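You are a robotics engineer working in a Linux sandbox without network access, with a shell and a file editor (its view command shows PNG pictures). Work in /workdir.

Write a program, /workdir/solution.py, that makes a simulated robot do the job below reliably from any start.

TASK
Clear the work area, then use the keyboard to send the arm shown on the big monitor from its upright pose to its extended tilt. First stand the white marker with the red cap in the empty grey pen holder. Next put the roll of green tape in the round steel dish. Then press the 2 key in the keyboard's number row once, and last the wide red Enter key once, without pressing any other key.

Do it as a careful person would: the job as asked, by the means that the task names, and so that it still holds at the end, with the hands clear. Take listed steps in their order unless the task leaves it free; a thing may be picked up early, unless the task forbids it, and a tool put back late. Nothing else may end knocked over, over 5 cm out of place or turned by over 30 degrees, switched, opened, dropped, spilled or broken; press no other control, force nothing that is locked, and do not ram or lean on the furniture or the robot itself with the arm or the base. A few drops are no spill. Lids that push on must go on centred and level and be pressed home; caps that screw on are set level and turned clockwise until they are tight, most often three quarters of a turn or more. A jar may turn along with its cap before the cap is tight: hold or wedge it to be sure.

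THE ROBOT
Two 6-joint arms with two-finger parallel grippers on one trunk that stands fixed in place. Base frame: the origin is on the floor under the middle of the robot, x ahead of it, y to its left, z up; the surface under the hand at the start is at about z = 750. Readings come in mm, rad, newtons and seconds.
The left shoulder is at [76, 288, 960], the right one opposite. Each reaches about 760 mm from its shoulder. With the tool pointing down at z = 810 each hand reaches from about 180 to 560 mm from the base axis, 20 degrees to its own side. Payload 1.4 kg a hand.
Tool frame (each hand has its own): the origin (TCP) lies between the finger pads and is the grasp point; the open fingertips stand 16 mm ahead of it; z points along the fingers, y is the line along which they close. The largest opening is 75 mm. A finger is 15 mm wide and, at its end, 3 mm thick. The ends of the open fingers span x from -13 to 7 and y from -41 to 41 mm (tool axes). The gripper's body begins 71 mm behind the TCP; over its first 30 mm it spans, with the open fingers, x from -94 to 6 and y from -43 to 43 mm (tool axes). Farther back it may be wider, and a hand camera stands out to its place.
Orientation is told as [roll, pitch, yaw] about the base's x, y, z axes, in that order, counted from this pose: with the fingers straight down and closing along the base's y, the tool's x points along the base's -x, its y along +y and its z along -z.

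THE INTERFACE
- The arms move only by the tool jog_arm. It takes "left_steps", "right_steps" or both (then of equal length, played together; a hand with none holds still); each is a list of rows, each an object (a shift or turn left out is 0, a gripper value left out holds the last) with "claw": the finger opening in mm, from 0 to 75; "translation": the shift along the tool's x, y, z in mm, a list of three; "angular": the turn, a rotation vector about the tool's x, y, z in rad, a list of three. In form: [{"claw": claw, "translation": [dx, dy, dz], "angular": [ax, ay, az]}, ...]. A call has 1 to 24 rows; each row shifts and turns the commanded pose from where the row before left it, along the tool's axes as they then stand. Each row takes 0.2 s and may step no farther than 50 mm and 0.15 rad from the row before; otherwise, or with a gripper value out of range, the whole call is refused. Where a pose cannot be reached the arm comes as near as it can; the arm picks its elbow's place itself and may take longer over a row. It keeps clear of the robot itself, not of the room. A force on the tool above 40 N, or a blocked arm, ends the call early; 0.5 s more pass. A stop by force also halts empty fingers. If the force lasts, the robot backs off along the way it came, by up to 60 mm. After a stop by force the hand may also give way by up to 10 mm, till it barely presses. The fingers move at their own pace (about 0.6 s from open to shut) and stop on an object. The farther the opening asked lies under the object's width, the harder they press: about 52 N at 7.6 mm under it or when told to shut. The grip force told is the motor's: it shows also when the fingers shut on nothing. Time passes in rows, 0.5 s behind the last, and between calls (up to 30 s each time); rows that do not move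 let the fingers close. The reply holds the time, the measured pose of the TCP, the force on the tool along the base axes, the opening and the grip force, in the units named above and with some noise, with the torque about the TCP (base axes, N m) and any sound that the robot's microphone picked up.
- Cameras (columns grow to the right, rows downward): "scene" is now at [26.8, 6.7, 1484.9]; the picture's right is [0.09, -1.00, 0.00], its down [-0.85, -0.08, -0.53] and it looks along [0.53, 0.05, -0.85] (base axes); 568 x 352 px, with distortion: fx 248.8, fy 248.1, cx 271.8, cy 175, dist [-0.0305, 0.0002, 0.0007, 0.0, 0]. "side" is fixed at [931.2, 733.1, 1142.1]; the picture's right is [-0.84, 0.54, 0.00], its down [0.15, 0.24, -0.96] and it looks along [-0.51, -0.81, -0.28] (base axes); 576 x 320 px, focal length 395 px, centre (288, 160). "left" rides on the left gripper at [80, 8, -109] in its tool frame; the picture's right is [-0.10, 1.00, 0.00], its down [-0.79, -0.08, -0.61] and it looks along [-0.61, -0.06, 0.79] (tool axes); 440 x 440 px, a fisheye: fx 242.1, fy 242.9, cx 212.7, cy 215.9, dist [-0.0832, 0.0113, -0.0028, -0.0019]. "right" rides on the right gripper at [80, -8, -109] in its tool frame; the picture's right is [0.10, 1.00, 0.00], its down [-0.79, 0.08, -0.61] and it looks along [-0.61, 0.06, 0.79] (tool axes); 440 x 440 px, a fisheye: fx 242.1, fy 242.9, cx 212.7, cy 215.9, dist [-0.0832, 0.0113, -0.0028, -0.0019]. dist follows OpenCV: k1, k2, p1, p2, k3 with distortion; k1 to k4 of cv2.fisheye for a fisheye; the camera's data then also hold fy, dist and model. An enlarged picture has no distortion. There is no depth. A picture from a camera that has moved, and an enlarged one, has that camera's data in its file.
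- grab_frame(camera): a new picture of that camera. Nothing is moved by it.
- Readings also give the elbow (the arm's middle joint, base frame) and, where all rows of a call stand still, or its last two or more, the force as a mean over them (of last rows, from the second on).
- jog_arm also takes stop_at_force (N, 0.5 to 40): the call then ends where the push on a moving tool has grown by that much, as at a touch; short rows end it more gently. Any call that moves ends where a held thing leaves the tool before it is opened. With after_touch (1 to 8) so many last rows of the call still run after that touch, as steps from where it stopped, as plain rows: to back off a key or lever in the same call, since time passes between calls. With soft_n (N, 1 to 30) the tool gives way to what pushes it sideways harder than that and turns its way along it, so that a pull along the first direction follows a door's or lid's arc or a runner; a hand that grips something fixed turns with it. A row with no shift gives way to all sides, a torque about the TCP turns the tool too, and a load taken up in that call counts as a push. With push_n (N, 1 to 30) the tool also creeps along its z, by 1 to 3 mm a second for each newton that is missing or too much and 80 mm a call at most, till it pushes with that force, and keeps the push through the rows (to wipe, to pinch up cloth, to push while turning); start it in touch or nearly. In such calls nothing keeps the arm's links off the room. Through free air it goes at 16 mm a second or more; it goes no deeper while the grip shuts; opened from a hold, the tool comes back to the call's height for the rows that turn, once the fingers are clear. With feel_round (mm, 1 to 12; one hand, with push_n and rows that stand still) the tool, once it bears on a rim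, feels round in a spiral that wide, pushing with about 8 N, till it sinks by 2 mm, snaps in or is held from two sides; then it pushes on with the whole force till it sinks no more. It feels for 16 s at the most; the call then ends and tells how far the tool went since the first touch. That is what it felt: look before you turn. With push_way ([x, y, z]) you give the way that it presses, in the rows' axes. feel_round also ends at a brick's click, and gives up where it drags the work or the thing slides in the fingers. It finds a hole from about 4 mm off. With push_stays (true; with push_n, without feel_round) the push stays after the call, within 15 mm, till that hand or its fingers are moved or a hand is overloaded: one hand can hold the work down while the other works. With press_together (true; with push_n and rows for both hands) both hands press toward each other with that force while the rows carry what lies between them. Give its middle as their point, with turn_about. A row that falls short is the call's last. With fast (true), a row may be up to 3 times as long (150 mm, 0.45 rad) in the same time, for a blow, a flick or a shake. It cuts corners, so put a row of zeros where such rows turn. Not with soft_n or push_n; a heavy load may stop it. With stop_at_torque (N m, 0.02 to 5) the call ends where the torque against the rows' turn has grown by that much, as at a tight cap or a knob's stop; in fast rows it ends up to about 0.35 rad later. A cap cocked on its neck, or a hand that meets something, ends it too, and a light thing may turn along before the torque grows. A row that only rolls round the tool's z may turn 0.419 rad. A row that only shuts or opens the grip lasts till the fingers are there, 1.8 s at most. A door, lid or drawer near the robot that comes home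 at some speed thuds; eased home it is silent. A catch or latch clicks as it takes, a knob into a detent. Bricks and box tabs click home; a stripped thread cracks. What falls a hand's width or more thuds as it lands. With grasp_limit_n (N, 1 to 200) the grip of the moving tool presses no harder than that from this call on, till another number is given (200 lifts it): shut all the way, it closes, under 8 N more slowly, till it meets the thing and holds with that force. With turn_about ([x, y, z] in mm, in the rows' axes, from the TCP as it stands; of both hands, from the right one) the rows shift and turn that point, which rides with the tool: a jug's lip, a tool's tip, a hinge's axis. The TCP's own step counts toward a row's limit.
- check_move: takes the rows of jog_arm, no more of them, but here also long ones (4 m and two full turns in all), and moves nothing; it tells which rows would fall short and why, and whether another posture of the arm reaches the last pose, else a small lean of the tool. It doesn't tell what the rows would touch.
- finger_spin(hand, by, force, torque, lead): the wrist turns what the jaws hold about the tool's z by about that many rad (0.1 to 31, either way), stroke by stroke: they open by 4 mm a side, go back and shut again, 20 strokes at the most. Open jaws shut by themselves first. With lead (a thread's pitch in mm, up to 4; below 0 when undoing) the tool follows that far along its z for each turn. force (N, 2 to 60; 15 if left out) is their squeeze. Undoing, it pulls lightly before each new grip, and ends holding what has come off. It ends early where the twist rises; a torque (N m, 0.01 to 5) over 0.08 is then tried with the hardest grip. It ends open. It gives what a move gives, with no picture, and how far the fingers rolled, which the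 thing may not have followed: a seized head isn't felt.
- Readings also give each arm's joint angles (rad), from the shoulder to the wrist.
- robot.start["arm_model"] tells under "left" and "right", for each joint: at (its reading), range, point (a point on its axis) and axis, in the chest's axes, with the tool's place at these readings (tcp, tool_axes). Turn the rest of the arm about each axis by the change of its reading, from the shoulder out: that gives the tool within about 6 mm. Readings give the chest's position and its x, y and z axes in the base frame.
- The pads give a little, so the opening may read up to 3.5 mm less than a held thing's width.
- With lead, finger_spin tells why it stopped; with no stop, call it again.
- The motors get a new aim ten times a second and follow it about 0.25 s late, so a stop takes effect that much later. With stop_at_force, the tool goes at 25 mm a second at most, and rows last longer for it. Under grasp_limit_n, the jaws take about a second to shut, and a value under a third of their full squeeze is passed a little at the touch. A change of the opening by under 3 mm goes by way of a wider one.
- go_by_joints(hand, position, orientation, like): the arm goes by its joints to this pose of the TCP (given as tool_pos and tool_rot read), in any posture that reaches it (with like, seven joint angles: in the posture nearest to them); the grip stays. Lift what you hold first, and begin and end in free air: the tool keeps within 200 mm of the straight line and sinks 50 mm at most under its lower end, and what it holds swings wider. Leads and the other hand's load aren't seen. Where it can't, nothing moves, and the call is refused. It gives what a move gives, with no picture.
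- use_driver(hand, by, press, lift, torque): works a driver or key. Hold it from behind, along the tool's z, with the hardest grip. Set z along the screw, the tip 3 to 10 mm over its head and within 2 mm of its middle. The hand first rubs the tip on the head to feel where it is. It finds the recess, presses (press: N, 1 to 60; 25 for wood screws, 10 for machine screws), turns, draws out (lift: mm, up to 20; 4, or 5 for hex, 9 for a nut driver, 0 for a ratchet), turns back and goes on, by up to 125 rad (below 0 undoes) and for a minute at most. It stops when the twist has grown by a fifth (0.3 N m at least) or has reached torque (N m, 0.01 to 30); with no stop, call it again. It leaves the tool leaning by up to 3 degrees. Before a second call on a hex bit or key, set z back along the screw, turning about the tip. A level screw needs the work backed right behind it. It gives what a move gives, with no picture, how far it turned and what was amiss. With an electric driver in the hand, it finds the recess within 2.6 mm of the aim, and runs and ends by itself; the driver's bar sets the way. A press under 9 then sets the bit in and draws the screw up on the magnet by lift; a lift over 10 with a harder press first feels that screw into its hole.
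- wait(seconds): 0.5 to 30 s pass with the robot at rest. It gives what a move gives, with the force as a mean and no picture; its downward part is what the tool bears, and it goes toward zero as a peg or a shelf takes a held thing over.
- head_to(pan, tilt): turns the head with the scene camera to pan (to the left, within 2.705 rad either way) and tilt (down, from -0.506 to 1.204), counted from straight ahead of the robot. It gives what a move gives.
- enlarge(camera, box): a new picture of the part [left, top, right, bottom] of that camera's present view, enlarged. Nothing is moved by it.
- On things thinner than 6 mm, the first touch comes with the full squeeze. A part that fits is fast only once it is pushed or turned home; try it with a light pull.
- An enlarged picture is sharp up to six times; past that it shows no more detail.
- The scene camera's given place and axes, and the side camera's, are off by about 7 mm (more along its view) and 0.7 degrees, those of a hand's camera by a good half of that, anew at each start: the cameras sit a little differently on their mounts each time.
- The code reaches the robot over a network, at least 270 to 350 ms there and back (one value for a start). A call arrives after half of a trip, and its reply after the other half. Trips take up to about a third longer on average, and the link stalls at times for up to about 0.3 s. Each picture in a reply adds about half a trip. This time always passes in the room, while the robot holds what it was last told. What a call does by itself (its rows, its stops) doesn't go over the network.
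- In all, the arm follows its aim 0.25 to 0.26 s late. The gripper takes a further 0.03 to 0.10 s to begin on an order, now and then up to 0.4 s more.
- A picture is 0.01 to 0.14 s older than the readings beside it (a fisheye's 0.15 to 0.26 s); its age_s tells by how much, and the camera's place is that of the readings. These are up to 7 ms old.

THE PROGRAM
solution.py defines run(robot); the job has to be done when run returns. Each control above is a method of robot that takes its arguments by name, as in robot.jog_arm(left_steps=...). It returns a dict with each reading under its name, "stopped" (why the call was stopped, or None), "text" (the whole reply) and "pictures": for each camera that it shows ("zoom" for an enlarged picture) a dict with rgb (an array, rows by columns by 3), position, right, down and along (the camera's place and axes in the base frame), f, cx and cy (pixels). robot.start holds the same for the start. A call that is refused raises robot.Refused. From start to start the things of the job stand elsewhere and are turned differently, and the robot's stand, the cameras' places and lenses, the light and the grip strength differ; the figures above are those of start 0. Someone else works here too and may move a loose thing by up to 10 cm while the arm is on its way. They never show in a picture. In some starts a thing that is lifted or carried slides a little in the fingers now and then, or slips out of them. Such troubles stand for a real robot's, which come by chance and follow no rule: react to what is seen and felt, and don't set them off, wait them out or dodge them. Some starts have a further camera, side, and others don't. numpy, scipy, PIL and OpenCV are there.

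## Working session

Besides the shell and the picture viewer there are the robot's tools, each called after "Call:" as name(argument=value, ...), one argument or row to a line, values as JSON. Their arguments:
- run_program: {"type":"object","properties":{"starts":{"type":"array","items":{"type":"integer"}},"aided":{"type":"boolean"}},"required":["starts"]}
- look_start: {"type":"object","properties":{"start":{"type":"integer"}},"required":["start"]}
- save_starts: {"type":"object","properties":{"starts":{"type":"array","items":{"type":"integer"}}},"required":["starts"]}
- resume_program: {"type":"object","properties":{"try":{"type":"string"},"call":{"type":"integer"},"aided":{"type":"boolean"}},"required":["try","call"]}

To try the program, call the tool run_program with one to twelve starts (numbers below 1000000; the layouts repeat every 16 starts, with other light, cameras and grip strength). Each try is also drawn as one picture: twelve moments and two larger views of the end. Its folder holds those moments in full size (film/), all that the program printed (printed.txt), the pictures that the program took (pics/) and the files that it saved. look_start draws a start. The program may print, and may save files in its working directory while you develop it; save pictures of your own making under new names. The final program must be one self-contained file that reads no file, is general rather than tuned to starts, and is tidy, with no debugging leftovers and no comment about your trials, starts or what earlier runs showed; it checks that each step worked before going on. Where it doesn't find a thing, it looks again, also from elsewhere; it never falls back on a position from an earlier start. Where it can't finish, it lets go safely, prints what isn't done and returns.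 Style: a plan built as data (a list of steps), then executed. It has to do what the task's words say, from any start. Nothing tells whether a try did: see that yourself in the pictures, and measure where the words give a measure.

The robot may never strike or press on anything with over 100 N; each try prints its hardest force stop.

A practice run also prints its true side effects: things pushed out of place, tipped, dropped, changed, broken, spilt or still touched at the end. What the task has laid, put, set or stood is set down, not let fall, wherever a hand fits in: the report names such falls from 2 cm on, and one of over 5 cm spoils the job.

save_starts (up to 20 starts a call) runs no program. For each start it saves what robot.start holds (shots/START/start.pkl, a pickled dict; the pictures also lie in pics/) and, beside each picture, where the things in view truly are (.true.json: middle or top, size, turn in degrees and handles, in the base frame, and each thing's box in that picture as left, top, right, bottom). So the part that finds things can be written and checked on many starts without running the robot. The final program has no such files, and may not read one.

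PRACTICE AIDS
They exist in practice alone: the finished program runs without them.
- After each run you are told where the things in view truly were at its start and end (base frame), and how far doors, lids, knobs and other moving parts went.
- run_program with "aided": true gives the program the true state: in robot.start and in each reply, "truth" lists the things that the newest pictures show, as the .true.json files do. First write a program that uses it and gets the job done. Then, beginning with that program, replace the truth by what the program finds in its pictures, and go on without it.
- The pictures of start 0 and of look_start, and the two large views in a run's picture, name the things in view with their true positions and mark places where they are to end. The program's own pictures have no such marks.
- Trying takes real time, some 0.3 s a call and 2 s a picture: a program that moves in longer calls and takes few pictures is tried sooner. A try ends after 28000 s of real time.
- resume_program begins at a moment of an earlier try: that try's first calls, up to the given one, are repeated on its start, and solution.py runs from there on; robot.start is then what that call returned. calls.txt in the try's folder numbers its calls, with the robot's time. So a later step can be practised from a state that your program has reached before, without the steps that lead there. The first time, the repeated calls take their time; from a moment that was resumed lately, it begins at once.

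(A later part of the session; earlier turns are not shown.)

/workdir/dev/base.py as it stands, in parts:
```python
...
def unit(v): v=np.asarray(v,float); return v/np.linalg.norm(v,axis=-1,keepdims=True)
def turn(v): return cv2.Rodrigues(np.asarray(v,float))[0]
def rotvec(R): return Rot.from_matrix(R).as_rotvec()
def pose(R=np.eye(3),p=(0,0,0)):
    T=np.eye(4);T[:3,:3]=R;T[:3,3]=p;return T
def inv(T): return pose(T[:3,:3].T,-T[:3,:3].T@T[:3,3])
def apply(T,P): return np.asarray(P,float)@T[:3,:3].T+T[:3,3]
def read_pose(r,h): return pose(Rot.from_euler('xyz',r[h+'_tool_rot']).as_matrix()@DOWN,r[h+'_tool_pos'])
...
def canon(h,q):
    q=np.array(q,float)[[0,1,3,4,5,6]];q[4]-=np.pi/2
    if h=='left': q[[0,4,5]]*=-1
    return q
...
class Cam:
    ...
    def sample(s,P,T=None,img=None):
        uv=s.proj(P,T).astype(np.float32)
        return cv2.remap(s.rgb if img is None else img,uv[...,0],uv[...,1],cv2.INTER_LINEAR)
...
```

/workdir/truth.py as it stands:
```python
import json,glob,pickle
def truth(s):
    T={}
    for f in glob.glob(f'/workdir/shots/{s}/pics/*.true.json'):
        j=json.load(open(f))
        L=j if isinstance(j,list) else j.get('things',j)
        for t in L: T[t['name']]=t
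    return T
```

Call:
run_program(
  starts=[1,7,6,10,12],
  aided=true,
)

```text
start 1: the program ran to its end; ended at 163 s after 100 calls; force stops 0; side effects: none; picture: runs/003_start1/film.png
truly, at the start (base frame, mm): marker pen middle [461.0, -404.0, 759.0], turned -37.0 degrees; pen holder middle [357.0, -206.0, 797.0], turned 172.0 degrees; insulating tape middle [646.0, -47.0, 775.0], turned -90.0 degrees; steel parts dish middle [645.0, 190.0, 771.0], turned -90.0 degrees; two key middle [521.0, 346.0, 786.0], slid to -0.0 (shut 0.0, open 4.0); enter key middle [483.0, 130.0, 783.0], slid to -0.0 (shut 0.0, open 4.0); space key middle [445.0, 263.0, 781.0], slid to -0.0 (shut 0.0, open 4.0); alt key middle [445.0, 334.0, 780.0], slid to -0.0 (shut 0.0, open 4.0); letter c key middle [464.0, 303.0, 781.0], slid to -0.0 (shut 0.0, open 4.0); letter v key middle [464.0, 284.0, 781.0], slid to -0.0 (shut 0.0, open 4.0); letter x key middle [464.0, 322.0, 781.0], slid to -0.0 (shut 0.0, open 4.0); letter b key middle [464.0, 265.0, 781.0], slid to -0.0 (shut 0.0, open 4.0); function key middle [445.0, 358.0, 780.0], slid to -0.0 (shut 0.0, open 4.0); letter z key middle [464.0, 341.0, 781.0], slid to -0.0 (shut 0.0, open 4.0); letter n key middle [464.0, 246.0, 781.0], slid to -0.0 (shut 0.0, open 4.0); letter f key middle [483.0, 294.0, 783.0], slid to -0.0 (shut 0.0, open 4.0)
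truly, at the end (base frame, mm): marker pen middle [461.0, -404.0, 759.0], turned -37.0 degrees; pen holder middle [357.0, -206.0, 797.0], turned 172.0 degrees; insulating tape middle [646.0, -47.0, 775.0], turned -90.0 degrees; steel parts dish middle [645.0, 190.0, 771.0], turned -90.0 degrees; two key middle [521.0, 346.0, 786.0], slid to -0.0 (shut 0.0, open 4.0); enter key middle [483.0, 130.0, 783.0], slid to -0.0 (shut 0.0, open 4.0); bolt middle [350.0, -570.0, 759.0], turned -10.0 degrees; bolt middle [340.0, -605.0, 759.0], turned 7.0 degrees; nut middle [425.0, -565.0, 754.0], turned -90.0 degrees; nut middle [435.0, -595.0, 754.0], turned -70.0 degrees; ctrl key middle [445.0, 382.0, 780.0], slid to -0.0 (shut 0.0, open 4.0); function key middle [445.0, 358.0, 780.0], slid to -0.0 (shut 0.0, open 4.0); washer middle [470.0, -570.0, 751.0], turned -90.0 degrees; shift key middle [464.0, 372.0, 782.0], slid to -0.0 (shut 0.0, open 4.0); test disc middle [435.0, -750.0, 822.0], turned to -0.0 degrees (shut 0.0, open 360.0); motor test jig middle [435.0, -710.0, 780.0], turned -90.0 degrees
truly, parts that move: two key slides from 0 (shut) to 4 (open) mm: -0 at the start, -0 to -0 on the way, -0 at the end; enter key slides from 0 (shut) to 4 (open) mm: -0 at the start, -0 to -0 on the way, -0 at the end; space key slides from 0 (shut) to 4 (open) mm: -0 at the start, -0 to -0 on the way, -0 at the end; alt key slides from 0 (shut) to 4 (open) mm: -0 at the start, -0 to -0 on the way, -0 at the end; letter c key slides from 0 (shut) to 4 (open) mm: -0 at the start, -0 to -0 on the way, -0 at the end; letter v key slides from 0 (shut) to 4 (open) mm: -0 at the start, -0 to -0 on the way, -0 at the end; letter x key slides from 0 (shut) to 4 (open) mm: -0 at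 the start, -0 to -0 on the way, -0 at the end; letter b key slides from 0 (shut) to 4 (open) mm: -0 at the start, -0 to -0 on the way, -0 at the end

start 7: the program ran to its end; ended at 157 s after 98 calls; force stops 0; side effects: none; picture: runs/003_start7/film.png
truly, at the start (base frame, mm): marker pen middle [493.0, -404.0, 759.0], turned 138.0 degrees; pen holder middle [402.0, -255.0, 797.0], turned 27.0 degrees; insulating tape middle [596.0, -97.0, 775.0], turned -90.0 degrees; steel parts dish middle [611.0, 158.0, 771.0], turned -179.0 degrees; two key middle [471.0, 296.0, 786.0], slid to -0.0 (shut 0.0, open 4.0); enter key middle [433.0, 79.0, 783.0], slid to -0.0 (shut 0.0, open 4.0); function key middle [395.0, 308.0, 780.0], slid to -0.0 (shut 0.0, open 4.0); alt key middle [395.0, 284.0, 780.0], slid to -0.0 (shut 0.0, open 4.0); ctrl key middle [395.0, 332.0, 780.0], slid to -0.0 (shut 0.0, open 4.0); letter z key middle [414.0, 291.0, 781.0], slid to -0.0 (shut 0.0, open 4.0); shift key middle [414.0, 322.0, 782.0], slid to -0.0 (shut 0.0, open 4.0); letter x key middle [414.0, 272.0, 781.0], slid to -0.0 (shut 0.0, open 4.0); letter c key middle [414.0, 253.0, 781.0], slid to -0.0 (shut 0.0, open 4.0); letter a key middle [433.0, 301.0, 783.0], slid to -0.0 (shut 0.0, open 4.0); letter s key middle [433.0, 282.0, 783.0], slid to -0.0 (shut 0.0, open 4.0); caps lock key middle [433.0, 327.0, 783.0], slid to -0.0 (shut 0.0, open 4.0)
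truly, at the end (base frame, mm): marker pen middle [493.0, -404.0, 759.0], turned 138.0 degrees; pen holder middle [402.0, -255.0, 797.0], turned 27.0 degrees; insulating tape middle [596.0, -97.0, 775.0], turned -90.0 degrees; steel parts dish middle [611.0, 158.0, 771.0], turned -179.0 degrees; two key middle [471.0, 296.0, 786.0], slid to -0.0 (shut 0.0, open 4.0); enter key middle [433.0, 79.0, 783.0], slid to -0.0 (shut 0.0, open 4.0); bolt middle [300.0, -620.0, 759.0], turned -10.0 degrees; bolt middle [290.0, -655.0, 759.0], turned 7.0 degrees; nut middle [375.0, -615.0, 754.0], turned -90.0 degrees; nut middle [385.0, -645.0, 754.0], turned -70.0 degrees; washer middle [420.0, -620.0, 751.0], turned -90.0 degrees; ctrl key middle [395.0, 332.0, 780.0], slid to -0.0 (shut 0.0, open 4.0); function key middle [395.0, 308.0, 780.0], slid to -0.0 (shut 0.0, open 4.0); shift key middle [414.0, 322.0, 782.0], slid to -0.0 (shut 0.0, open 4.0); washer middle [440.0, -650.0, 751.0], turned -90.0 degrees; motor test jig middle [385.0, -760.0, 780.0], turned -90.0 degrees
truly, parts that move: two key slides from 0 (shut) to 4 (open) mm: -0 at the start, -0 to -0 on the way, -0 at the end; enter key slides from 0 (shut) to 4 (open) mm: -0 at the start, -0 to -0 on the way, -0 at the end; function key slides from 0 (shut) to 4 (open) mm: -0 at the start, -0 to -0 on the way, -0 at the end; alt key slides from 0 (shut) to 4 (open) mm: -0 at the start, -0 to -0 on the way, -0 at the end; ctrl key slides from 0 (shut) to 4 (open) mm: -0 at the start, -0 to -0 on the way, -0 at the end; letter z key slides from 0 (shut) to 4 (open) mm: -0 at the start, -0 to -0 on the way, -0 at the end; shift key slides from 0 (shut) to 4 (open) mm: -0 at the start, -0 to -0 on the way, -0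 at the end; letter x key slides from 0 (shut) to 4 (open) mm: -0 at the start, -0 to -0 on the way, -0 at the end

start 6: the program ran to its end; ended at 169 s after 98 calls; force stops 0; side effects: none; picture: runs/003_start6/film.png
truly, at the start (base frame, mm): marker pen middle [702.0, -226.0, 759.0], turned 28.0 degrees; pen holder middle [543.0, -305.0, 797.0], turned 150.0 degrees; insulating tape middle [632.0, 70.0, 775.0], turned -45.0 degrees; steel parts dish middle [463.0, 237.0, 771.0], turned -45.0 degrees; two key middle [265.0, 260.0, 786.0], slid to -0.0 (shut 0.0, open 4.0); enter key middle [391.0, 80.0, 783.0], slid to -0.0 (shut 0.0, open 4.0); f four key middle [323.0, 237.0, 788.0], slid to -0.0 (shut 0.0, open 4.0); f five key middle [343.0, 217.0, 788.0], slid to -0.0 (shut 0.0, open 4.0); f three key middle [310.0, 250.0, 788.0], slid to -0.0 (shut 0.0, open 4.0); f six key middle [357.0, 203.0, 788.0], slid to -0.0 (shut 0.0, open 4.0); f two key middle [296.0, 264.0, 788.0], slid to -0.0 (shut 0.0, open 4.0); tissue middle [403.0, 360.0, 750.0], its own corners [[327.0, 353.0, 750.0], [420.0, 286.0, 750.0], [479.0, 366.0, 750.0], [386.0, 434.0, 750.0]], 100% lying open; phone middle [425.0, 366.0, 754.0], turned -36.0 degrees; f seven key middle [370.0, 190.0, 788.0], slid to -0.0 (shut 0.0, open 4.0); f one key middle [283.0, 277.0, 788.0], slid to -0.0 (shut 0.0, open 4.0); five key middle [306.0, 219.0, 786.0], slid to -0.0 (shut 0.0, open 4.0)
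truly, at the end (base frame, mm): marker pen middle [702.0, -226.0, 759.0], turned 28.0 degrees; pen holder middle [543.0, -305.0, 797.0], turned 150.0 degrees; insulating tape middle [632.0, 70.0, 775.0], turned -45.0 degrees; steel parts dish middle [463.0, 237.0, 771.0], turned -45.0 degrees; two key middle [265.0, 260.0, 786.0], slid to -0.0 (shut 0.0, open 4.0); enter key middle [391.0, 80.0, 783.0], slid to -0.0 (shut 0.0, open 4.0); crumpled tissue middle [340.0, 407.0, 764.0], its own corners [[293.0, 381.0, 750.0], [366.0, 367.0, 752.0], [390.0, 424.0, 753.0], [312.0, 454.0, 754.0]], 82% lying open; charging lead middle [348.0, 637.0, 769.0]; escape key middle [256.0, 304.0, 788.0], slid to -0.0 (shut 0.0, open 4.0); spare lead middle [375.0, 628.0, 767.0]; backtick key middle [238.0, 287.0, 786.0], slid to -0.0 (shut 0.0, open 4.0); front usb plug middle [374.0, 691.0, 795.0], turned -45.0 degrees; phone middle [406.0, 524.0, 756.0], turned -15.0 degrees; one key middle [252.0, 273.0, 786.0], slid to -0.0 (shut 0.0, open 4.0); tab key middle [228.0, 270.0, 784.0], slid to -0.0 (shut 0.0, open 4.0); f one key middle [283.0, 277.0, 788.0], slid to -0.0 (shut 0.0, open 4.0)
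truly, parts that move: two key slides from 0 (shut) to 4 (open) mm: -0 at the start, -0 to -0 on the way, -0 at the end; enter key slides from 0 (shut) to 4 (open) mm: -0 at the start, -0 to -0 on the way, -0 at the end; f four key slides from 0 (shut) to 4 (open) mm: -0 at the start, -0 to -0 on the way, -0 at the end; f five key slides from 0 (shut) to 4 (open) mm: -0 at the start, -0 to -0 on the way, -0 at the end; f three key slides from 0 (shut) to 4 (open) mm: -0 at the start, -0 to -0 on the way, -0 at the end; f six key slides from 0 (shut) to 4 (open) mm: -0 at the start, -0 to -0 on the way, -0 at the end; f two key slides from 0 (shut) to 4 (open) mm: -0 at the start, -0 to -0 on the way, -0 at the end; f seven key slides from 0 (shut) to 4 (open) mm: -0 at the start, -0 to -0 on the way, -0 at the end

start 10: the program ran to its end; ended at 171 s after 100 calls; force stops 0; side effects: none; picture: runs/003_start10/film.png
truly, at the start (base frame, mm): marker pen middle [105.0, -658.0, 759.0], turned -139.0 degrees; pen holder middle [25.0, -532.0, 797.0], turned -77.0 degrees; insulating tape middle [424.0, -561.0, 775.0], turned -135.0 degrees; steel parts dish middle [590.0, -392.0, 771.0], turned -135.0 degrees; two key middle [613.0, -194.0, 786.0], slid to -0.0 (shut 0.0, open 4.0); enter key middle [433.0, -321.0, 783.0], slid to -0.0 (shut 0.0, open 4.0); nut middle [-99.0, -771.0, 754.0], turned -135.0 degrees; bolt middle [-156.0, -721.0, 759.0], turned -55.0 degrees; washer middle [-71.0, -806.0, 751.0], turned -135.0 degrees; upper door latch middle [258.0, -915.0, 934.0], turned to 0.0 degrees (shut 0.0, open 90.0); nut middle [-113.0, -799.0, 754.0], turned -115.0 degrees; bolt middle [-187.0, -739.0, 759.0], turned -38.0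 degrees; right arrow key middle [354.0, -346.0, 780.0], slid to -0.0 (shut 0.0, open 4.0); washer middle [-78.0, -841.0, 751.0], turned -135.0 degrees; page down key middle [394.0, -386.0, 784.0], slid to -0.0 (shut 0.0, open 4.0); barrel plug middle [346.0, -775.0, 755.0], turned -146.0 degrees
truly, at the end (base frame, mm): marker pen middle [105.0, -658.0, 759.0], turned -139.0 degrees; pen holder middle [25.0, -532.0, 797.0], turned -77.0 degrees; insulating tape middle [424.0, -561.0, 775.0], turned -135.0 degrees; steel parts dish middle [590.0, -392.0, 771.0], turned -135.0 degrees; two key middle [613.0, -194.0, 786.0], slid to -0.0 (shut 0.0, open 4.0); enter key middle [433.0, -321.0, 783.0], slid to -0.0 (shut 0.0, open 4.0); page down key middle [394.0, -386.0, 784.0], slid to -0.0 (shut 0.0, open 4.0); right arrow key middle [354.0, -346.0, 780.0], slid to -0.0 (shut 0.0, open 4.0); page up key middle [408.0, -400.0, 786.0], slid to -0.0 (shut 0.0, open 4.0); pause key middle [425.0, -417.0, 788.0], slid to -0.0 (shut 0.0, open 4.0); up arrow key middle [381.0, -346.0, 781.0], slid to -0.0 (shut 0.0, open 4.0); end key middle [408.0, -373.0, 784.0], slid to -0.0 (shut 0.0, open 4.0); down arrow key middle [368.0, -333.0, 780.0], slid to -0.0 (shut 0.0, open 4.0); home key middle [421.0, -386.0, 786.0], slid to -0.0 (shut 0.0, open 4.0); scroll lock key middle [439.0, -404.0, 788.0], slid to -0.0 (shut 0.0, open 4.0); delete key middle [421.0, -359.0, 784.0], slid to -0.0 (shut 0.0, open 4.0)
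truly, parts that move: two key slides from 0 (shut) to 4 (open) mm: -0 at the start, -0 to -0 on the way, -0 at the end; enter key slides from 0 (shut) to 4 (open) mm: -0 at the start, -0 to -0 on the way, -0 at the end; upper door latch turns from 0 (shut) to 90 (open) degrees: 0 at the start, 0 to 0 on the way, 0 at the end; right arrow key slides from 0 (shut) to 4 (open) mm: -0 at the start, -0 to -0 on the way, -0 at the end; page down key slides from 0 (shut) to 4 (open) mm: -0 at the start, -0 to -0 on the way, -0 at the end; page up key slides from 0 (shut) to 4 (open) mm: -0 at the start, -0 to -0 on the way, -0 at the end; pause key slides from 0 (shut) to 4 (open) mm: -0 at the start, -0 to -0 on the way, -0 at the end; up arrow key slides from 0 (shut) to 4 (open) mm: -0 at the start, -0 to -0 on the way, -0 at the end

start 12: the program ran to its end; ended at 164 s after 100 calls; force stops 0; side effects: none; picture: runs/003_start12/film.png
truly, at the start (base frame, mm): marker pen middle [470.0, -180.0, 759.0], turned 91.0 degrees; pen holder middle [417.0, -64.0, 797.0], turned 94.0 degrees; insulating tape middle [596.0, 3.0, 775.0], turned -90.0 degrees; steel parts dish middle [595.0, 240.0, 771.0], turned -90.0 degrees; two key middle [471.0, 396.0, 786.0], slid to -0.0 (shut 0.0, open 4.0); enter key middle [433.0, 180.0, 783.0], slid to -0.0 (shut 0.0, open 4.0); nut middle [375.0, -515.0, 754.0], turned -90.0 degrees; washer middle [420.0, -520.0, 751.0], turned -90.0 degrees; bolt middle [300.0, -520.0, 759.0], turned -10.0 degrees; nut middle [385.0, -545.0, 754.0], turned -70.0 degrees; washer middle [440.0, -550.0, 751.0], turned -90.0 degrees; left arrow key middle [395.0, 144.0, 780.0], slid to -0.0 (shut 0.0, open 4.0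); right ctrl key middle [395.0, 170.0, 780.0], slid to -0.0 (shut 0.0, open 4.0); down arrow key middle [395.0, 125.0, 780.0], slid to -0.0 (shut 0.0, open 4.0); menu key middle [395.0, 194.0, 780.0], slid to -0.0 (shut 0.0, open 4.0); right arrow key middle [395.0, 106.0, 780.0], slid to -0.0 (shut 0.0, open 4.0)
truly, at the end (base frame, mm): marker pen middle [470.0, -180.0, 759.0], turned 91.0 degrees; pen holder middle [417.0, -64.0, 797.0], turned 94.0 degrees; insulating tape middle [596.0, 3.0, 775.0], turned -90.0 degrees; steel parts dish middle [595.0, 240.0, 771.0], turned -90.0 degrees; two key middle [471.0, 396.0, 786.0], slid to -0.0 (shut 0.0, open 4.0); enter key middle [433.0, 180.0, 783.0], slid to -0.0 (shut 0.0, open 4.0); bolt middle [290.0, -555.0, 759.0], turned 7.0 degrees; bolt middle [300.0, -520.0, 759.0], turned -10.0 degrees; run switch middle [367.0, -611.0, 794.0], turned to -22.0 degrees (shut -22.0, open 22.0); ctrl key middle [395.0, 432.0, 780.0], slid to -0.0 (shut 0.0, open 4.0); nut middle [375.0, -515.0, 754.0], turned -90.0 degrees; function key middle [395.0, 408.0, 780.0], slid to -0.0 (shut 0.0, open 4.0); nut middle [385.0, -545.0, 754.0], turned -70.0 degrees; shift key middle [414.0, 422.0, 782.0], slid to -0.0 (shut 0.0, open 4.0); alt key middle [395.0, 384.0, 780.0], slid to -0.0 (shut 0.0, open 4.0); test disc middle [385.0, -700.0, 822.0], turned to -0.0 degrees (shut 0.0, open 360.0)
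truly, parts that move: two key slides from 0 (shut) to 4 (open) mm: -0 at the start, -0 to -0 on the way, -0 at the end; enter key slides from 0 (shut) to 4 (open) mm: -0 at the start, -0 to -0 on the way, -0 at the end; left arrow key slides from 0 (shut) to 4 (open) mm: -0 at the start, -0 to -0 on the way, -0 at the end; right ctrl key slides from 0 (shut) to 4 (open) mm: -0 at the start, -0 to -0 on the way, -0 at the end; down arrow key slides from 0 (shut) to 4 (open) mm: -0 at the start, -0 to -0 on the way, -0 at the end; menu key slides from 0 (shut) to 4 (open) mm: -0 at the start, -0 to -0 on the way, -0 at the end; right arrow key slides from 0 (shut) to 4 (open) mm: -0 at the start, -0 to -0 on the way, -0 at the end; ctrl key slides from 0 (shut) to 4 (open) mm: -0 at the start, -0 to -0 on the way, -0 at the end
```

```bash
cd /workdir; python3 - <<'E'
from truth import *
import numpy as np
A={}
for s in range(20):
    T=truth(s);two=np.array(T['two key']['handles'][0]);a=np.radians(T['insulating tape']['yaw']);R=np.array([[np.cos(a),np.sin(a)],[-np.sin(a),np.cos(a)]])
    for n,t in T.items():
        if n.endswith(' key'): h=np.array(t['handles'][0]);A.setdefault(n,[]).append([*(R@(h-two)[:2]),h[2]])
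print('; '.join(f"{n[:-4]} {np.mean(v,0)[0]/19+2.5:.2f} {np.mean(v,0)[1]:.1f} {np.mean(v,0)[2]:.0f}" for n,v in sorted(A.items(),key=lambda k:(round(np.mean(k[1],0)[1]/19),np.mean(k[1],0)[0]))))
E
cat > dev/kb.py <<'E'
from base import *
from scipy.optimize import least_squares
PITCH=19.0
def key_z(y): return np.interp(y,[-76,-57,-38,-19,0,25],[784.7,785.5,787,789,791,793])
E
python3 - <<'E'
import sys,pickle; sys.path.insert(0,'/workdir/dev')
from kb import *
two,ent,log=pickle.load(open('/workdir/runs/003_start6/log.pkl','rb'))
c=Cam(log[0][2]);a=np.arctan2(*(ent-two)[1::-1])+np.arctan2(38,216.1);K=pose(turn((0,0,a)),(*two[:2],0))
x,y=np.meshgrid(np.arange(-80,330,.25),np.arange(60,-130,-.25))
im=c.sample(apply(K,np.stack([x,y,key_z(y)],-1)))
cv2.imwrite('/workdir/pics/m.png',im[:,:,::-1])
E
```

```text
ctrl 0.61 -76.0 785; function 1.87 -76.0 785; alt 3.13 -76.0 785; space 6.87 -76.0 785; right alt 10.66 -76.0 785; system 11.87 -76.0 785; menu 13.13 -76.0 785; right ctrl 14.39 -76.0 785; left arrow 15.76 -76.0 785; down arrow 16.76 -76.0 785; right arrow 17.76 -76.1 785; shift 1.13 -57.0 786; letter z 2.76 -57.0 786; letter x 3.76 -57.0 786; letter c 4.76 -57.0 786; letter v 5.76 -57.0 786; letter b 6.76 -57.0 786; letter n 7.76 -57.0 786; letter m 8.76 -57.0 786; comma 9.76 -57.0 786; slash 11.76 -57.0 786; right shift 13.66 -57.0 786; up arrow 16.76 -57.0 786; caps lock 0.87 -38.0 787; letter a 2.24 -38.0 787; letter s 3.24 -38.0 787; letter d 4.24 -38.0 787; letter f 5.24 -38.0 787; letter h 7.24 -38.0 787; letter j 8.24 -38.0 787; enter 13.88 -38.0 787; page down 17.80 -19.1 789; two 2.50 0.0 791; five 5.51 0.7 791; f one 2.50 25.5 793; f two 3.50 24.7 793; f three 4.51 25.5 793; f four 5.51 24.7 793; f five 7.04 25.5 793; f six 8.05 24.7 793; f seven 9.01 24.7 793
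```

View /workdir/pics/m.png

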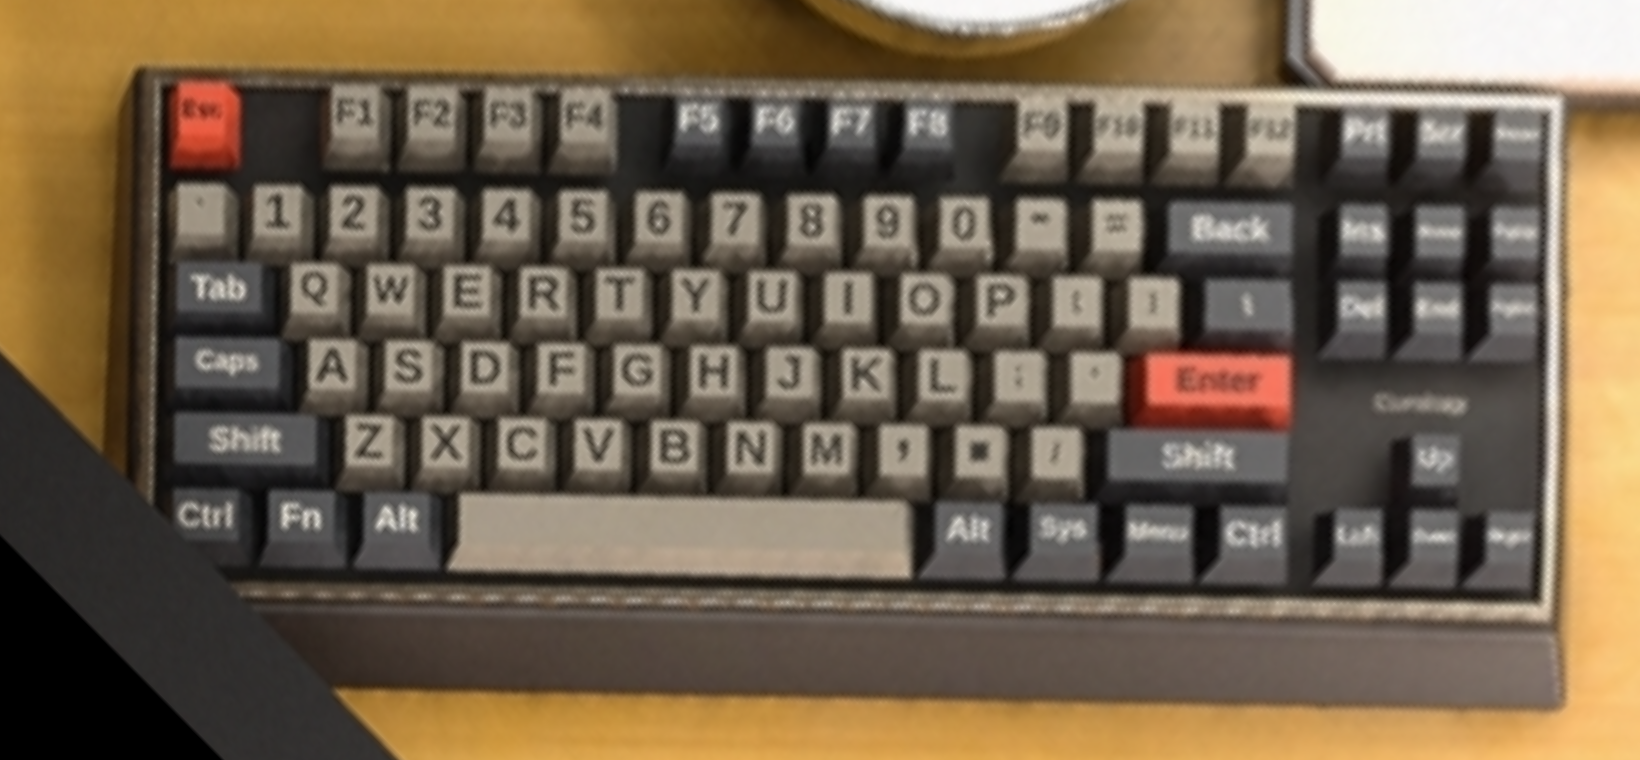

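```bash
cd /workdir; cat > dev/kb.py <<'E'
from base import *
from scipy.optimize import least_squares
PITCH=19.0
def key_z(y): return np.interp(y,[-76,-57,-38,-19,0,25],[785,785.7,787,789,791,793])
ROWS=[(24.7,[(1,'r','Esc'),(1,'',''),*[(1,'l',f'F{i}') for i in range(1,5)],(.5,'',''),*[(1,'d',f'F{i}') for i in range(5,9)],(.5,'',''),*[(1,'l',f'F{i}') for i in range(9,13)],(.25,'',''),(1,'d','Prt'),(1,'d','Scr'),(1,'d','Pause')]),
 (0,[*[(1,'l',c) for c in ' 1234567890  '],(2,'d','Back'),(.25,'',''),(1,'d','Ins'),(1,'d','Home'),(1,'d','PgUp')]),
 (-19,[(1.5,'d','Tab'),*[(1,'l',c) for c in 'QWERTYUIOP  '],(1.5,'d',' '),(.25,'',''),(1,'d','Del'),(1,'d','End'),(1,'d','PgDn')]),
 (-38,[(1.75,'d','Caps'),*[(1,'l',c) for c in 'ASDFGHJKL  '],(2.25,'r','Enter')]),
 (-57,[(2.25,'d','Shift'),*[(1,'l',c) for c in 'ZXCVBNM   '],(2.75,'d','Shift'),(1.25,'',''),(1,'d','Up')]),
 (-76,[*[(1.25,'d',c) for c in('Ctrl','Fn','Alt')],(6.25,'l',' '),*[(1.25,'d',c) for c in('Alt','Sys','Menu','Ctrl')],(.25,'',''),*[(1,'d',c) for c in('Left','Down','Right')]])]
def keys():
    for y,row in ROWS:
        x=-2.5
        for w,col,t in row:
            if col: yield (x+w/2)*PITCH,y,w*PITCH,col,t
            x+=w
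X0,X1,Y0,Y1=-70,320,-100,50
def glyph(t,w,h,S):
    g=np.zeros((200,700),np.uint8);cv2.putText(g,t,(20,130),cv2.FONT_HERSHEY_SIMPLEX,4,255,17,cv2.LINE_AA)
    x,y,a,b=cv2.boundingRect(g);k=min(w/a,h/b)*S
    return cv2.resize(g[y:y+b,x:x+a],(2*round(a*k/2),2*round(b*k/2)),interpolation=cv2.INTER_AREA)/255.
def draw(S=8):
    im=np.full(((Y1-Y0)*S,(X1-X0)*S,3),25.,np.float32)
    C={'l':(160,150,135),'d':(75,75,80),'r':(235,75,55)}
    def box(x,y,w,h): return np.s_[round((Y1-y-h/2)*S):round((Y1-y+h/2)*S),round((x-w/2-X0)*S):round((x+w/2-X0)*S)]
    for x,y,w,col,t in keys():
        im[box(x,y,w-2,17)]=np.array(C[col])*.5;im[box(x,y,w-6.6,13)]=C[col]
        if t.strip():
            g=glyph(t,*((8.2,8.2) if len(t)==1 else (w*.53,7)),S)[...,None];r,c=round((Y1-y)*S)-g.shape[0]//2,round((x-X0)*S)-g.shape[1]//2
            v=im[r:r+g.shape[0],c:c+g.shape[1]];v+=g*((200 if col=='d' else 40)-v)
    return im
BIG=draw()
def feat(im,S):
    im=im.astype(np.float32);g=im.mean(2)+0.3*(im[...,0]-im[...,1]);g=cv2.GaussianBlur(g,(0,0),.6*S)
    return g-cv2.GaussianBlur(g,(0,0),6*S)
TM={S:feat(cv2.resize(BIG,None,fx=S/8,fy=S/8,interpolation=cv2.INTER_AREA),S) for S in(1,2)}
LET=[(x,y) for x,y,w,c,t in keys() if (len(t)==1 and t!=' ') or t in('Enter','Back','Tab','Caps','Shift','Alt','Fn','Ctrl','Up','Ins','Del') or (t[0]=='F' and len(t)==2)]
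def rect(c,K,T,S,m):
    x,y=np.meshgrid(X0-m+(np.arange((X1-X0+2*m)*S)+.5)/S,Y1+m-(np.arange((Y1-Y0+2*m)*S)+.5)/S)
    return c.sample(apply(K,np.stack([x,y,key_z(y)],-1)),T)
def match(c,K,T,S,m,hw,hh,thr):
    F=feat(rect(c,K,T,S,m),S);out=[]
    for x,y in LET:
        r,k=round((Y1-y-hh)*S),round((x-hw-X0)*S);h,w=round(2*hh*S),round(2*hw*S)
        s=cv2.matchTemplate(F[r:r+h+2*m*S,k:k+w+2*m*S],TM[S][r:r+h,k:k+w],cv2.TM_CCOEFF_NORMED)
        _,v,_,(j,i)=cv2.minMaxLoc(s)
        if v<thr or min(i,j)==0 or max(i,j)==2*m*S: continue
        dj=.5*(s[i,j-1]-s[i,j+1])/(s[i,j-1]+s[i,j+1]-2*v-1e-9);di=.5*(s[i-1,j]-s[i+1,j])/(s[i-1,j]+s[i+1,j]-2*v-1e-9)
        a,b=x+(j+dj)/S-m,y-(i+di)/S+m
        out.append((x,y,key_z(y),a,b,key_z(b),v))
    out=np.array(out).reshape(-1,7)
    return out[:,:3],unit(apply(inv(T)@K,out[:,3:6])),out[:,6]
def track(c,K,T=None):
    T0=c.T if T is None else T;T=T0;x=np.zeros(6)
    def mk(x): return T0@pose(turn(x[:3]),x[3:])
    for n,(S,m,hw,hh,thr) in enumerate([(1,40,22,15,.45),(1,8,15,12,.45),(2,3,6,6,.55),(2,2,6,6,.6)]):
        P,D,v=match(c,K,T,S,m,hw,hh,thr)
        if len(P)<8: return None
        if n==0:
            M=inv(K)@T;d=D@M[:3,:3].T;Q=M[:3,3]+d*((P[:,2]-M[2,3])/d[:,2])[:,None]
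            A,inl=cv2.estimateAffine2D(P[:,:2].copy(),Q[:,:2].copy(),ransacReprojThreshold=3);inl=inl.ravel()>0;P,D=P[inl],D[inl]
        def res(x): return np.r_[(unit(apply(inv(mk(x))@K,P))-D).ravel()/0.002,x[:3]/.1,x[3:]/15]
        x=least_squares(res,x,loss='soft_l1',x_scale=[.01]*3+[1]*3).x;T=mk(x)
    e=np.linalg.norm(unit(apply(inv(T)@K,P))-D,axis=1)
    return T,len(P),np.median(e),np.median(v),P,D
def kframe(two,ent):
    a=np.arctan2(*(ent-two)[1::-1])+np.arctan2(38,216.1);a=round(a/(np.pi/4))*np.pi/4;return pose(turn((0,0,a)),(*two[:2],0))
E
cat > dev/cal.py <<'E'
import pickle,time
from kb import *
out={}
for s in (1,7,6,10,12):
    two,ent,log=pickle.load(open(f'/workdir/runs/003_start{s}/log.pkl','rb'));K=kframe(two,ent)
    for h,r,p in log[1:]:
        c=Cam(p);t=track(c,K)
        if t is None: print(s,h,'fail');continue
        T=t[0];R=read_pose(r,h);E=T@inv(c.T)@R
        if s==1: print(s,h[0],t[1],'%.1f %.2f'%(t[2]*1e3,t[3]),'q',canon(h,r[h+'_joint angles']),'dtcp',(E[:3,3]-R[:3,3]).round(1),'rot(tool)',np.degrees(rotvec(R[:3,:3].T@E[:3,:3])).round(1),'cmd',(R-r['cmd'])[:3,3].round(1))
        out.setdefault((s,h),[]).append(dict(T=T,n=t[1],e=t[2],R=R,C=c.T,cmd=r['cmd'],q=canon(h,r[h+'_joint angles']),P=apply(K,t[4]),Pk=t[4],K=K,D=t[5],F=r[h+'_contact_force'],M=r[h+'_ft_torque']))
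pickle.dump(out,open('/workdir/dev/cal.pkl','wb'))
E
cd dev; time python3 cal.py
```

```text
1 l 58 0.6 0.87 q [-0.19  0.64  1.31  0.89  0.09 -1.03] dtcp [-1.4  2.4 -1.4] rot(tool) [ 0.6 -0.7  0.1] cmd [-1.6  1.6  1.7]
1 l 38 0.6 0.88 q [-0.26  0.69  1.03  1.05  0.04  0.29] dtcp [-2.2  1.  -0.4] rot(tool) [-0.3 -1.   0. ] cmd [-0.2 -0.1  2.9]
1 l 46 0.6 0.86 q [-0.38  0.52  1.54  0.99 -0.43  1.35] dtcp [-1.  -0.6 -1.3] rot(tool) [ 0.3 -0.1 -0.3] cmd [ 0.1  0.5 -4.2]
1 l 48 0.8 0.86 q [-0.51  0.53  1.76  0.29 -0.55  0.17] dtcp [-0.6  1.3 -0.1] rot(tool) [-0.1 -0.6 -0.1] cmd [ 1.  -0.1  3.3]
1 l 52 0.9 0.86 q [-0.31  0.47  1.65  0.43 -0.38 -0.06] dtcp [-1.6 -0.2  0.1] rot(tool) [ 0.2 -0.8  0. ] cmd [-1.4  0.6 -6.2]
1 l 53 0.6 0.86 q [-0.68  0.82  1.41  1.06 -0.78  0.98] dtcp [-0.5 -0.3 -2.8] rot(tool) [-0.2  0.1 -0.7] cmd [-0.3  0.5  1.4]
1 l 56 0.5 0.87 q [-0.47  0.7   1.31  1.3  -0.17  0.83] dtcp [-0.5 -3.3 -3.3] rot(tool) [-0.6 -0.3 -0.2] cmd [-1.3 -0.5 -6. ]
1 l 55 0.5 0.81 q [ 0.45  0.74  1.45  1.15  0.58 -0.94] dtcp [-1.4  0.4 -3.5] rot(tool) [ 1.  -0.3  0.7] cmd [0.5 0.5 3.8]
1 l 58 0.5 0.81 q [-0.11  0.23  1.87  0.98  0.1   1.84] dtcp [-1.9 -1.4  0.1] rot(tool) [-0.   0.2 -0.2] cmd [-0.1 -0.  -2.3]
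1 l 55 0.7 0.87 q [-0.38  0.76  1.24  1.04 -0.81 -0.17] dtcp [-1.1  0.8 -0.8] rot(tool) [ 0.  -0.6 -0.6] cmd [-1.1 -0.   1.2]
1 l 50 0.6 0.84 q [-0.21  0.31  1.83  0.58  0.34  0.16] dtcp [-0.5 -0.8 -1.2] rot(tool) [-0.1 -0.6  0.3] cmd [ 0.3 -0.9 -1.8]
1 l 46 0.5 0.82 q [-0.34  0.19  2.18  0.39  0.02  1.42] dtcp [-2.  -0.9  0.3] rot(tool) [ 0.   0.2 -0.2] cmd [-0.2  0.2 -2.6]
1 l 57 0.5 0.82 q [ 0.33  0.43  1.63  1.01  0.34 -0.83] dtcp [-2.   1.4 -2. ] rot(tool) [ 0.9 -0.2  0.4] cmd [-1.3 -2.   0.2]
1 l 51 0.6 0.81 q [-0.07  0.53  1.48  0.93  0.14  1.43] dtcp [-1.6 -1.   0.3] rot(tool) [-0.1  0.2 -0.2] cmd [-3.2 -0.1  2. ]
1 r 55 0.6 0.85 q [0.94 0.84 1.02 0.78 0.48 1.72] dtcp [-1.9  0.3 -9.9] rot(tool) [ 2.3  0.4 -3. ] cmd [-2.2 -1.4  3.7]
1 r 49 0.7 0.83 q [1.06 0.85 1.14 0.53 0.83 1.63] dtcp [  1.5   0.2 -12.9] rot(tool) [ 1.9  0.6 -3.6] cmd [-0.7  1.1  4.7]
1 r 40 0.6 0.86 q [0.9  0.88 1.02 0.61 0.49 1.76] dtcp [ -1.7   1.5 -10.3] rot(tool) [ 2.2  0.2 -3.1] cmd [-0.3 -1.4  5.9]
1 right fail
1 r 23 1.1 0.70 q [0.94 1.   0.91 0.29 0.14 0.84] dtcp [ -2.6  32.9 -15. ] rot(tool) [ 1.8  2.  -2.4] cmd [ 1.2 -2.3  4.6]
1 r 58 0.7 0.85 q [0.85 0.69 1.37 0.43 0.32 1.39] dtcp [ -4.9   1.2 -10.5] rot(tool) [ 2.3  1.1 -2.9] cmd [-3.   3.  -7.7]
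1 r 50 0.6 0.82 q [1.1  0.7  1.35 0.34 0.89 1.44] dtcp [  1.2   1.2 -14.2] rot(tool) [ 1.6  0.9 -3.8] cmd [-0.6  0.9  2.9]
1 r 39 0.7 0.86 q [0.77 0.54 1.67 0.21 0.21 1.88] dtcp [-1.6  2.5 -7.7] rot(tool) [ 2.4 -0.2 -2.6] cmd [-0.7  0.1 -6.5]
1 r 51 0.5 0.84 q [0.99 0.7  1.15 0.53 0.6  1.41] dtcp [ -1.3   0.2 -12.8] rot(tool) [ 2.   0.9 -3.2] cmd [-0.6 -0.5  5.6]
1 r 55 0.7 0.83 q [0.88 0.96 0.8  0.8  0.11 0.75] dtcp [-6.7 -4.2 -9.9] rot(tool) [ 1.5  2.  -2.2] cmd [-1.3  0.6  5.5]
1 r 55 0.6 0.86 q [0.76 0.76 1.13 0.73 0.09 1.68] dtcp [-4.2  1.6 -6.9] rot(tool) [ 2.4  0.2 -2.3] cmd [-2.2  0.9 -8. ]
1 r 55 0.7 0.86 q [0.83 0.85 1.02 0.65 0.2  1.72] dtcp [-1.9 -0.3 -8.4] rot(tool) [ 2.4  0.2 -2.4] cmd [-2.8 -1.7  3. ]
1 r 58 0.6 0.85 q [0.87 0.88 0.79 0.8  0.3  1.08] dtcp [ -4.5  -2.3 -11.3] rot(tool) [ 2.   1.4 -2.5] cmd [-0.1 -0.6  4.8]
1 r 56 0.6 0.85 q [0.81 0.77 1.2  0.65 0.01 1.84] dtcp [-2.7  1.1 -6.6] rot(tool) [ 2.6 -0.1 -2.1] cmd [-2.1 -0.3 -8.4]
real	0m16.541s
user	0m15.608s
sys	0m1.290s
```

```bash
cd /workdir/dev; cat > fit.py <<'E'
import pickle
from kb import *
out=pickle.load(open('cal.pkl','rb'))
MASS=[(1,1.47,(0,0,130)),(2,0.98,(-55,0,120)),(3,0.47,(-30,0,55)),(4,0.4,(0,0,0)),(5,0.7,(0,0,45))]
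def grav(h,q):
    T,F=fk(h,q,True);t=np.zeros(6)
    for j in range(6):
        a=F[j][:3,:3]@AX[j]
        for l,m,c in MASS:
            if l>=j: t[j]+=np.cross((apply(F[l],c)-F[j][:3,3])/1000,(0,0,-9.81*m))@a
    return t
if __name__=='__main__':
 for (s,h),L in out.items():
    prev=None
    for d in L:
        d['dir']=np.sign(d['q']-prev) if prev is not None else np.zeros(6);prev=d['q'];d['g']=grav(h,d['q'])
    L=[d for d in L if d['n']>=30]
    if len(L)<6: print(s,h,len(L));continue
    def res(x,use,prior=True):
        o=[]
        for d in L:
            dq=x[6:12]*.02*use[0]+x[12:18]*np.tanh(d['g']/.05)*.005*use[1]+x[18:24]*d['g']*np.array([1,1,1,5,5,5])*.002*use[2]+x[24:30]*d['dir']*.005*use[3]
            Tt=fk(h,d['q']+dq)@inv(fk(h,d['q']))@d['C']@pose(turn(x[:3]*.007),x[3:6]*3)
            X=inv(d['C'])@d['R'];D=inv(Tt@X)@d['T']@X;o.append(np.r_[D[:3,3]/.7,np.degrees(rotvec(D[:3,:3]))/.15])
        return np.r_[np.ravel(o),x] if prior else np.array(o)
    print(s,h,len(L),'raw',(np.sqrt((res(np.zeros(30),[0]*4,False)**2).mean(0))*([.7]*3+[.15]*3)))
    for use in([1,0,0,0],[1,1,1,1]):
        x=least_squares(res,np.zeros(30),args=(use,)).x;r=res(x,use,False)
        print('   rms',(np.sqrt((r**2).mean(0))*([.7]*3+[.15]*3)),'cam',np.degrees(x[:3]*.007).round(1),(x[3:6]*3).round(1),'off',np.degrees(x[6:12]*.02).round(1),*(['\n      play',np.degrees(x[12:18]*.005),'flex',x[18:24].round(1),'dir',np.degrees(x[24:30]*.005)] if use[1] else []))
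E
python3 fit.py
```

```text
1 left 14 raw [1.75 1.52 1.23 0.44 0.51 0.36]
   rms [1.31 0.81 0.94 0.26 0.21 0.21] cam [-0.1 -0.3 -0.3] [1.2 1.1 0.4] off [-0.1 -0.7  1.5 -1.4 -0.2 -0. ]
   rms [1.03 0.71 0.79 0.22 0.23 0.13] cam [-0.2 -0.3 -0.3] [1.4 1.5 0.2] off [-0.1 -1.   1.6 -1.5 -0.2 -0. ] 
      play [ 0.   -0.06  0.1   0.18  0.06  0.  ] flex [ 0.   0.4 -0.2 -0.1 -1.   0. ] dir [-0.1  -0.04 -0.06 -0.05  0.02 -0.05]
1 right 12 raw [6.47 6.62 6.   2.15 0.9  2.86]
   rms [0.76 0.35 0.53 0.14 0.12 0.09] cam [ 0.2  0.1 -0.5] [ 4.1 -5.6 -2.7] off [-0.5  0.7 -0.6  1.9 -0.7 -2.1]
   rms [0.41 0.29 0.36 0.14 0.07 0.03] cam [ 0.2  0.1 -0.4] [ 4.  -4.8 -3.3] off [-0.5  1.  -0.7  1.7 -0.6 -2. ] 
      play [ 0.    0.06 -0.04  0.11 -0.   -0.  ] flex [-0.  -0.1 -0.2  0.5  0.9 -0. ] dir [-0.1   0.01  0.03 -0.01 -0.08 -0.05]
7 left 14 raw [2.33 4.07 5.71 2.18 2.07 1.16]
   rms [1.61 0.74 0.76 0.28 0.36 0.2 ] cam [-0.3 -0.1 -0.2] [ 2.9  1.8 -2.3] off [-1.4 -0.1  0.6 -0.7 -3.2  0.1]
   rms [1.09 0.54 0.48 0.26 0.27 0.11] cam [-0.3 -0.  -0.2] [ 3.1  1.9 -2. ] off [-1.5 -0.7  0.7 -0.7 -3.2  0. ] 
      play [-0.   -0.04  0.05  0.22  0.22 -0.  ] flex [ 0.   0.5 -0.2 -0.1 -0.6  0. ] dir [-0.19 -0.06 -0.06  0.02 -0.09 -0.03]
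7 right 13 raw [3.73 5.35 5.07 2.01 2.   2.16]
   rms [1.24 1.31 0.79 0.2  0.16 0.11] cam [-0.2  0.1 -0.1] [ 1.1 -1.4  0.8] off [ 0.6  1.1 -1.3  2.1  2.5 -1. ]
   rms [0.64 0.61 0.57 0.11 0.14 0.1 ] cam [-0.2  0.2 -0.1] [ 1.4 -1.3  0.1] off [ 0.6  1.2 -1.3  1.6  2.6 -1. ] 
      play [ 0.    0.08 -0.08  0.1   0.04  0.  ] flex [-0.   0.  -0.4  1.1  0.8 -0. ] dir [-0.16  0.03  0.1  -0.04 -0.05  0.01]
6 left 12 raw [6.97 4.11 3.59 1.34 1.07 4.21]
   rms [1.64 1.   1.51 0.36 0.44 0.28] cam [0.  0.  0.5] [-0.1 -4.5 -5.9] off [-0.7  0.9 -1.2  1.2 -1.1  3.2]
   rms [1.18 0.64 1.38 0.22 0.34 0.14] cam [-0.  -0.   0.5] [-0.1 -3.1 -7.4] off [-0.7  1.3 -0.7  0.7 -1.1  3.2] 
      play [-0.    0.08 -0.04 -0.03 -0.41  0.  ] flex [ 0.  -0.3 -0.4  0.5  0.7  0. ] dir [-0.18 -0.09  0.04 -0.05  0.13 -0.09]
6 right 14 raw [12.18  8.35  9.28  2.75  2.32  2.39]
   rms [1.44 1.16 0.94 0.25 0.37 0.16] cam [-0.1 -0.3 -0.1] [ 2.9 -1.4  3.3] off [-0.9  0.9 -0.1  2.4  0.9  1.7]
   rms [0.76 0.73 0.82 0.25 0.28 0.13] cam [-0.1 -0.4 -0.2] [ 2.6 -1.6  3. ] off [-0.9  0.8 -0.6  2.3  0.8  1.7] 
      play [ 0.    0.05 -0.04  0.15  0.38  0.  ] flex [ 0.   0.1  0.6  0.1 -1.4  0. ] dir [-0.12 -0.06  0.04 -0.16  0.06 -0.04]
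10 left 14 raw [ 6.99 10.04  3.9   1.42  0.9   0.78]
   rms [1.52 1.09 0.73 0.18 0.23 0.12] cam [-0.2  0.   0. ] [ 2.9  2.8 -5.7] off [ 0.8  1.2 -1.   1.5  1.4  1.2]
   rms [0.62 0.61 0.47 0.14 0.13 0.1 ] cam [-0.2  0.   0.1] [ 2.9  2.7 -5. ] off [ 0.8  0.4 -0.5  1.4  1.4  1.2] 
      play [-0.    0.02 -0.03  0.09  0.1   0.  ] flex [-0.   0.3 -0.1 -0.1  0.6  0. ] dir [-0.15 -0.05 -0.02 -0.08 -0.1  -0.06]
10 right 14 raw [2.53 6.33 5.57 0.7  1.14 0.41]
   rms [0.76 0.84 0.81 0.36 0.31 0.16] cam [-0.7 -0.   0.3] [-6.5  4.  -4.5] off [-0.2  0.1  0.3 -0.5 -1.  -0.1]
   rms [0.75 0.78 0.88 0.29 0.23 0.15] cam [-0.7  0.   0.3] [-6.3  4.4 -5. ] off [-0.3 -0.2  0.  -0.6 -1.  -0.1] 
      play [-0.   -0.01  0.   -0.03 -0.05  0.  ] flex [-0.   0.3  0.5  0.3 -0.7 -0. ] dir [-0.03  0.1   0.07  0.03  0.11  0.01]
12 left 14 raw [ 8.92  3.78 10.26  3.18  2.56  1.55]
   rms [4.02 3.54 2.39 0.36 0.34 0.12] cam [0.3 0.3 0.3] [-0.8 -9.5  6.3] off [ 0.8  2.1 -3.7  5.5  1.2 -0. ]
   rms [2.99 2.56 1.65 0.37 0.49 0.26] cam [0.2 0.3 0.2] [-0.5 -9.2  4.8] off [ 0.8  3.1 -3.5  5.3  1.2 -0.1] 
      play [ 0.    0.2  -0.22  0.04  0.21  0.  ] flex [-0.  -0.8 -0.5  0.8 -2.5 -0. ] dir [-0.28 -0.    0.17  0.02 -0.16 -0.08]
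12 right 14 raw [3.33 9.83 4.7  1.43 2.02 0.62]
   rms [1.13 0.99 0.75 0.09 0.17 0.11] cam [-0.1  0.1  0.3] [-3.4  1.3  2.2] off [0.6 0.5 0.3 0.6 2.6 0.3]
   rms [0.6  0.5  0.53 0.06 0.11 0.07] cam [-0.2  0.1  0.4] [-4.2  1.8  2.1] off [ 0.7  0.5 -0.2  0.6  2.7  0.3] 
      play [-0.    0.03 -0.01  0.03  0.08 -0.  ] flex [ 0.   0.2 -0.3  0.8  1.   0. ] dir [-0.14 -0.04  0.05 -0.04 -0.03 -0.04]
```

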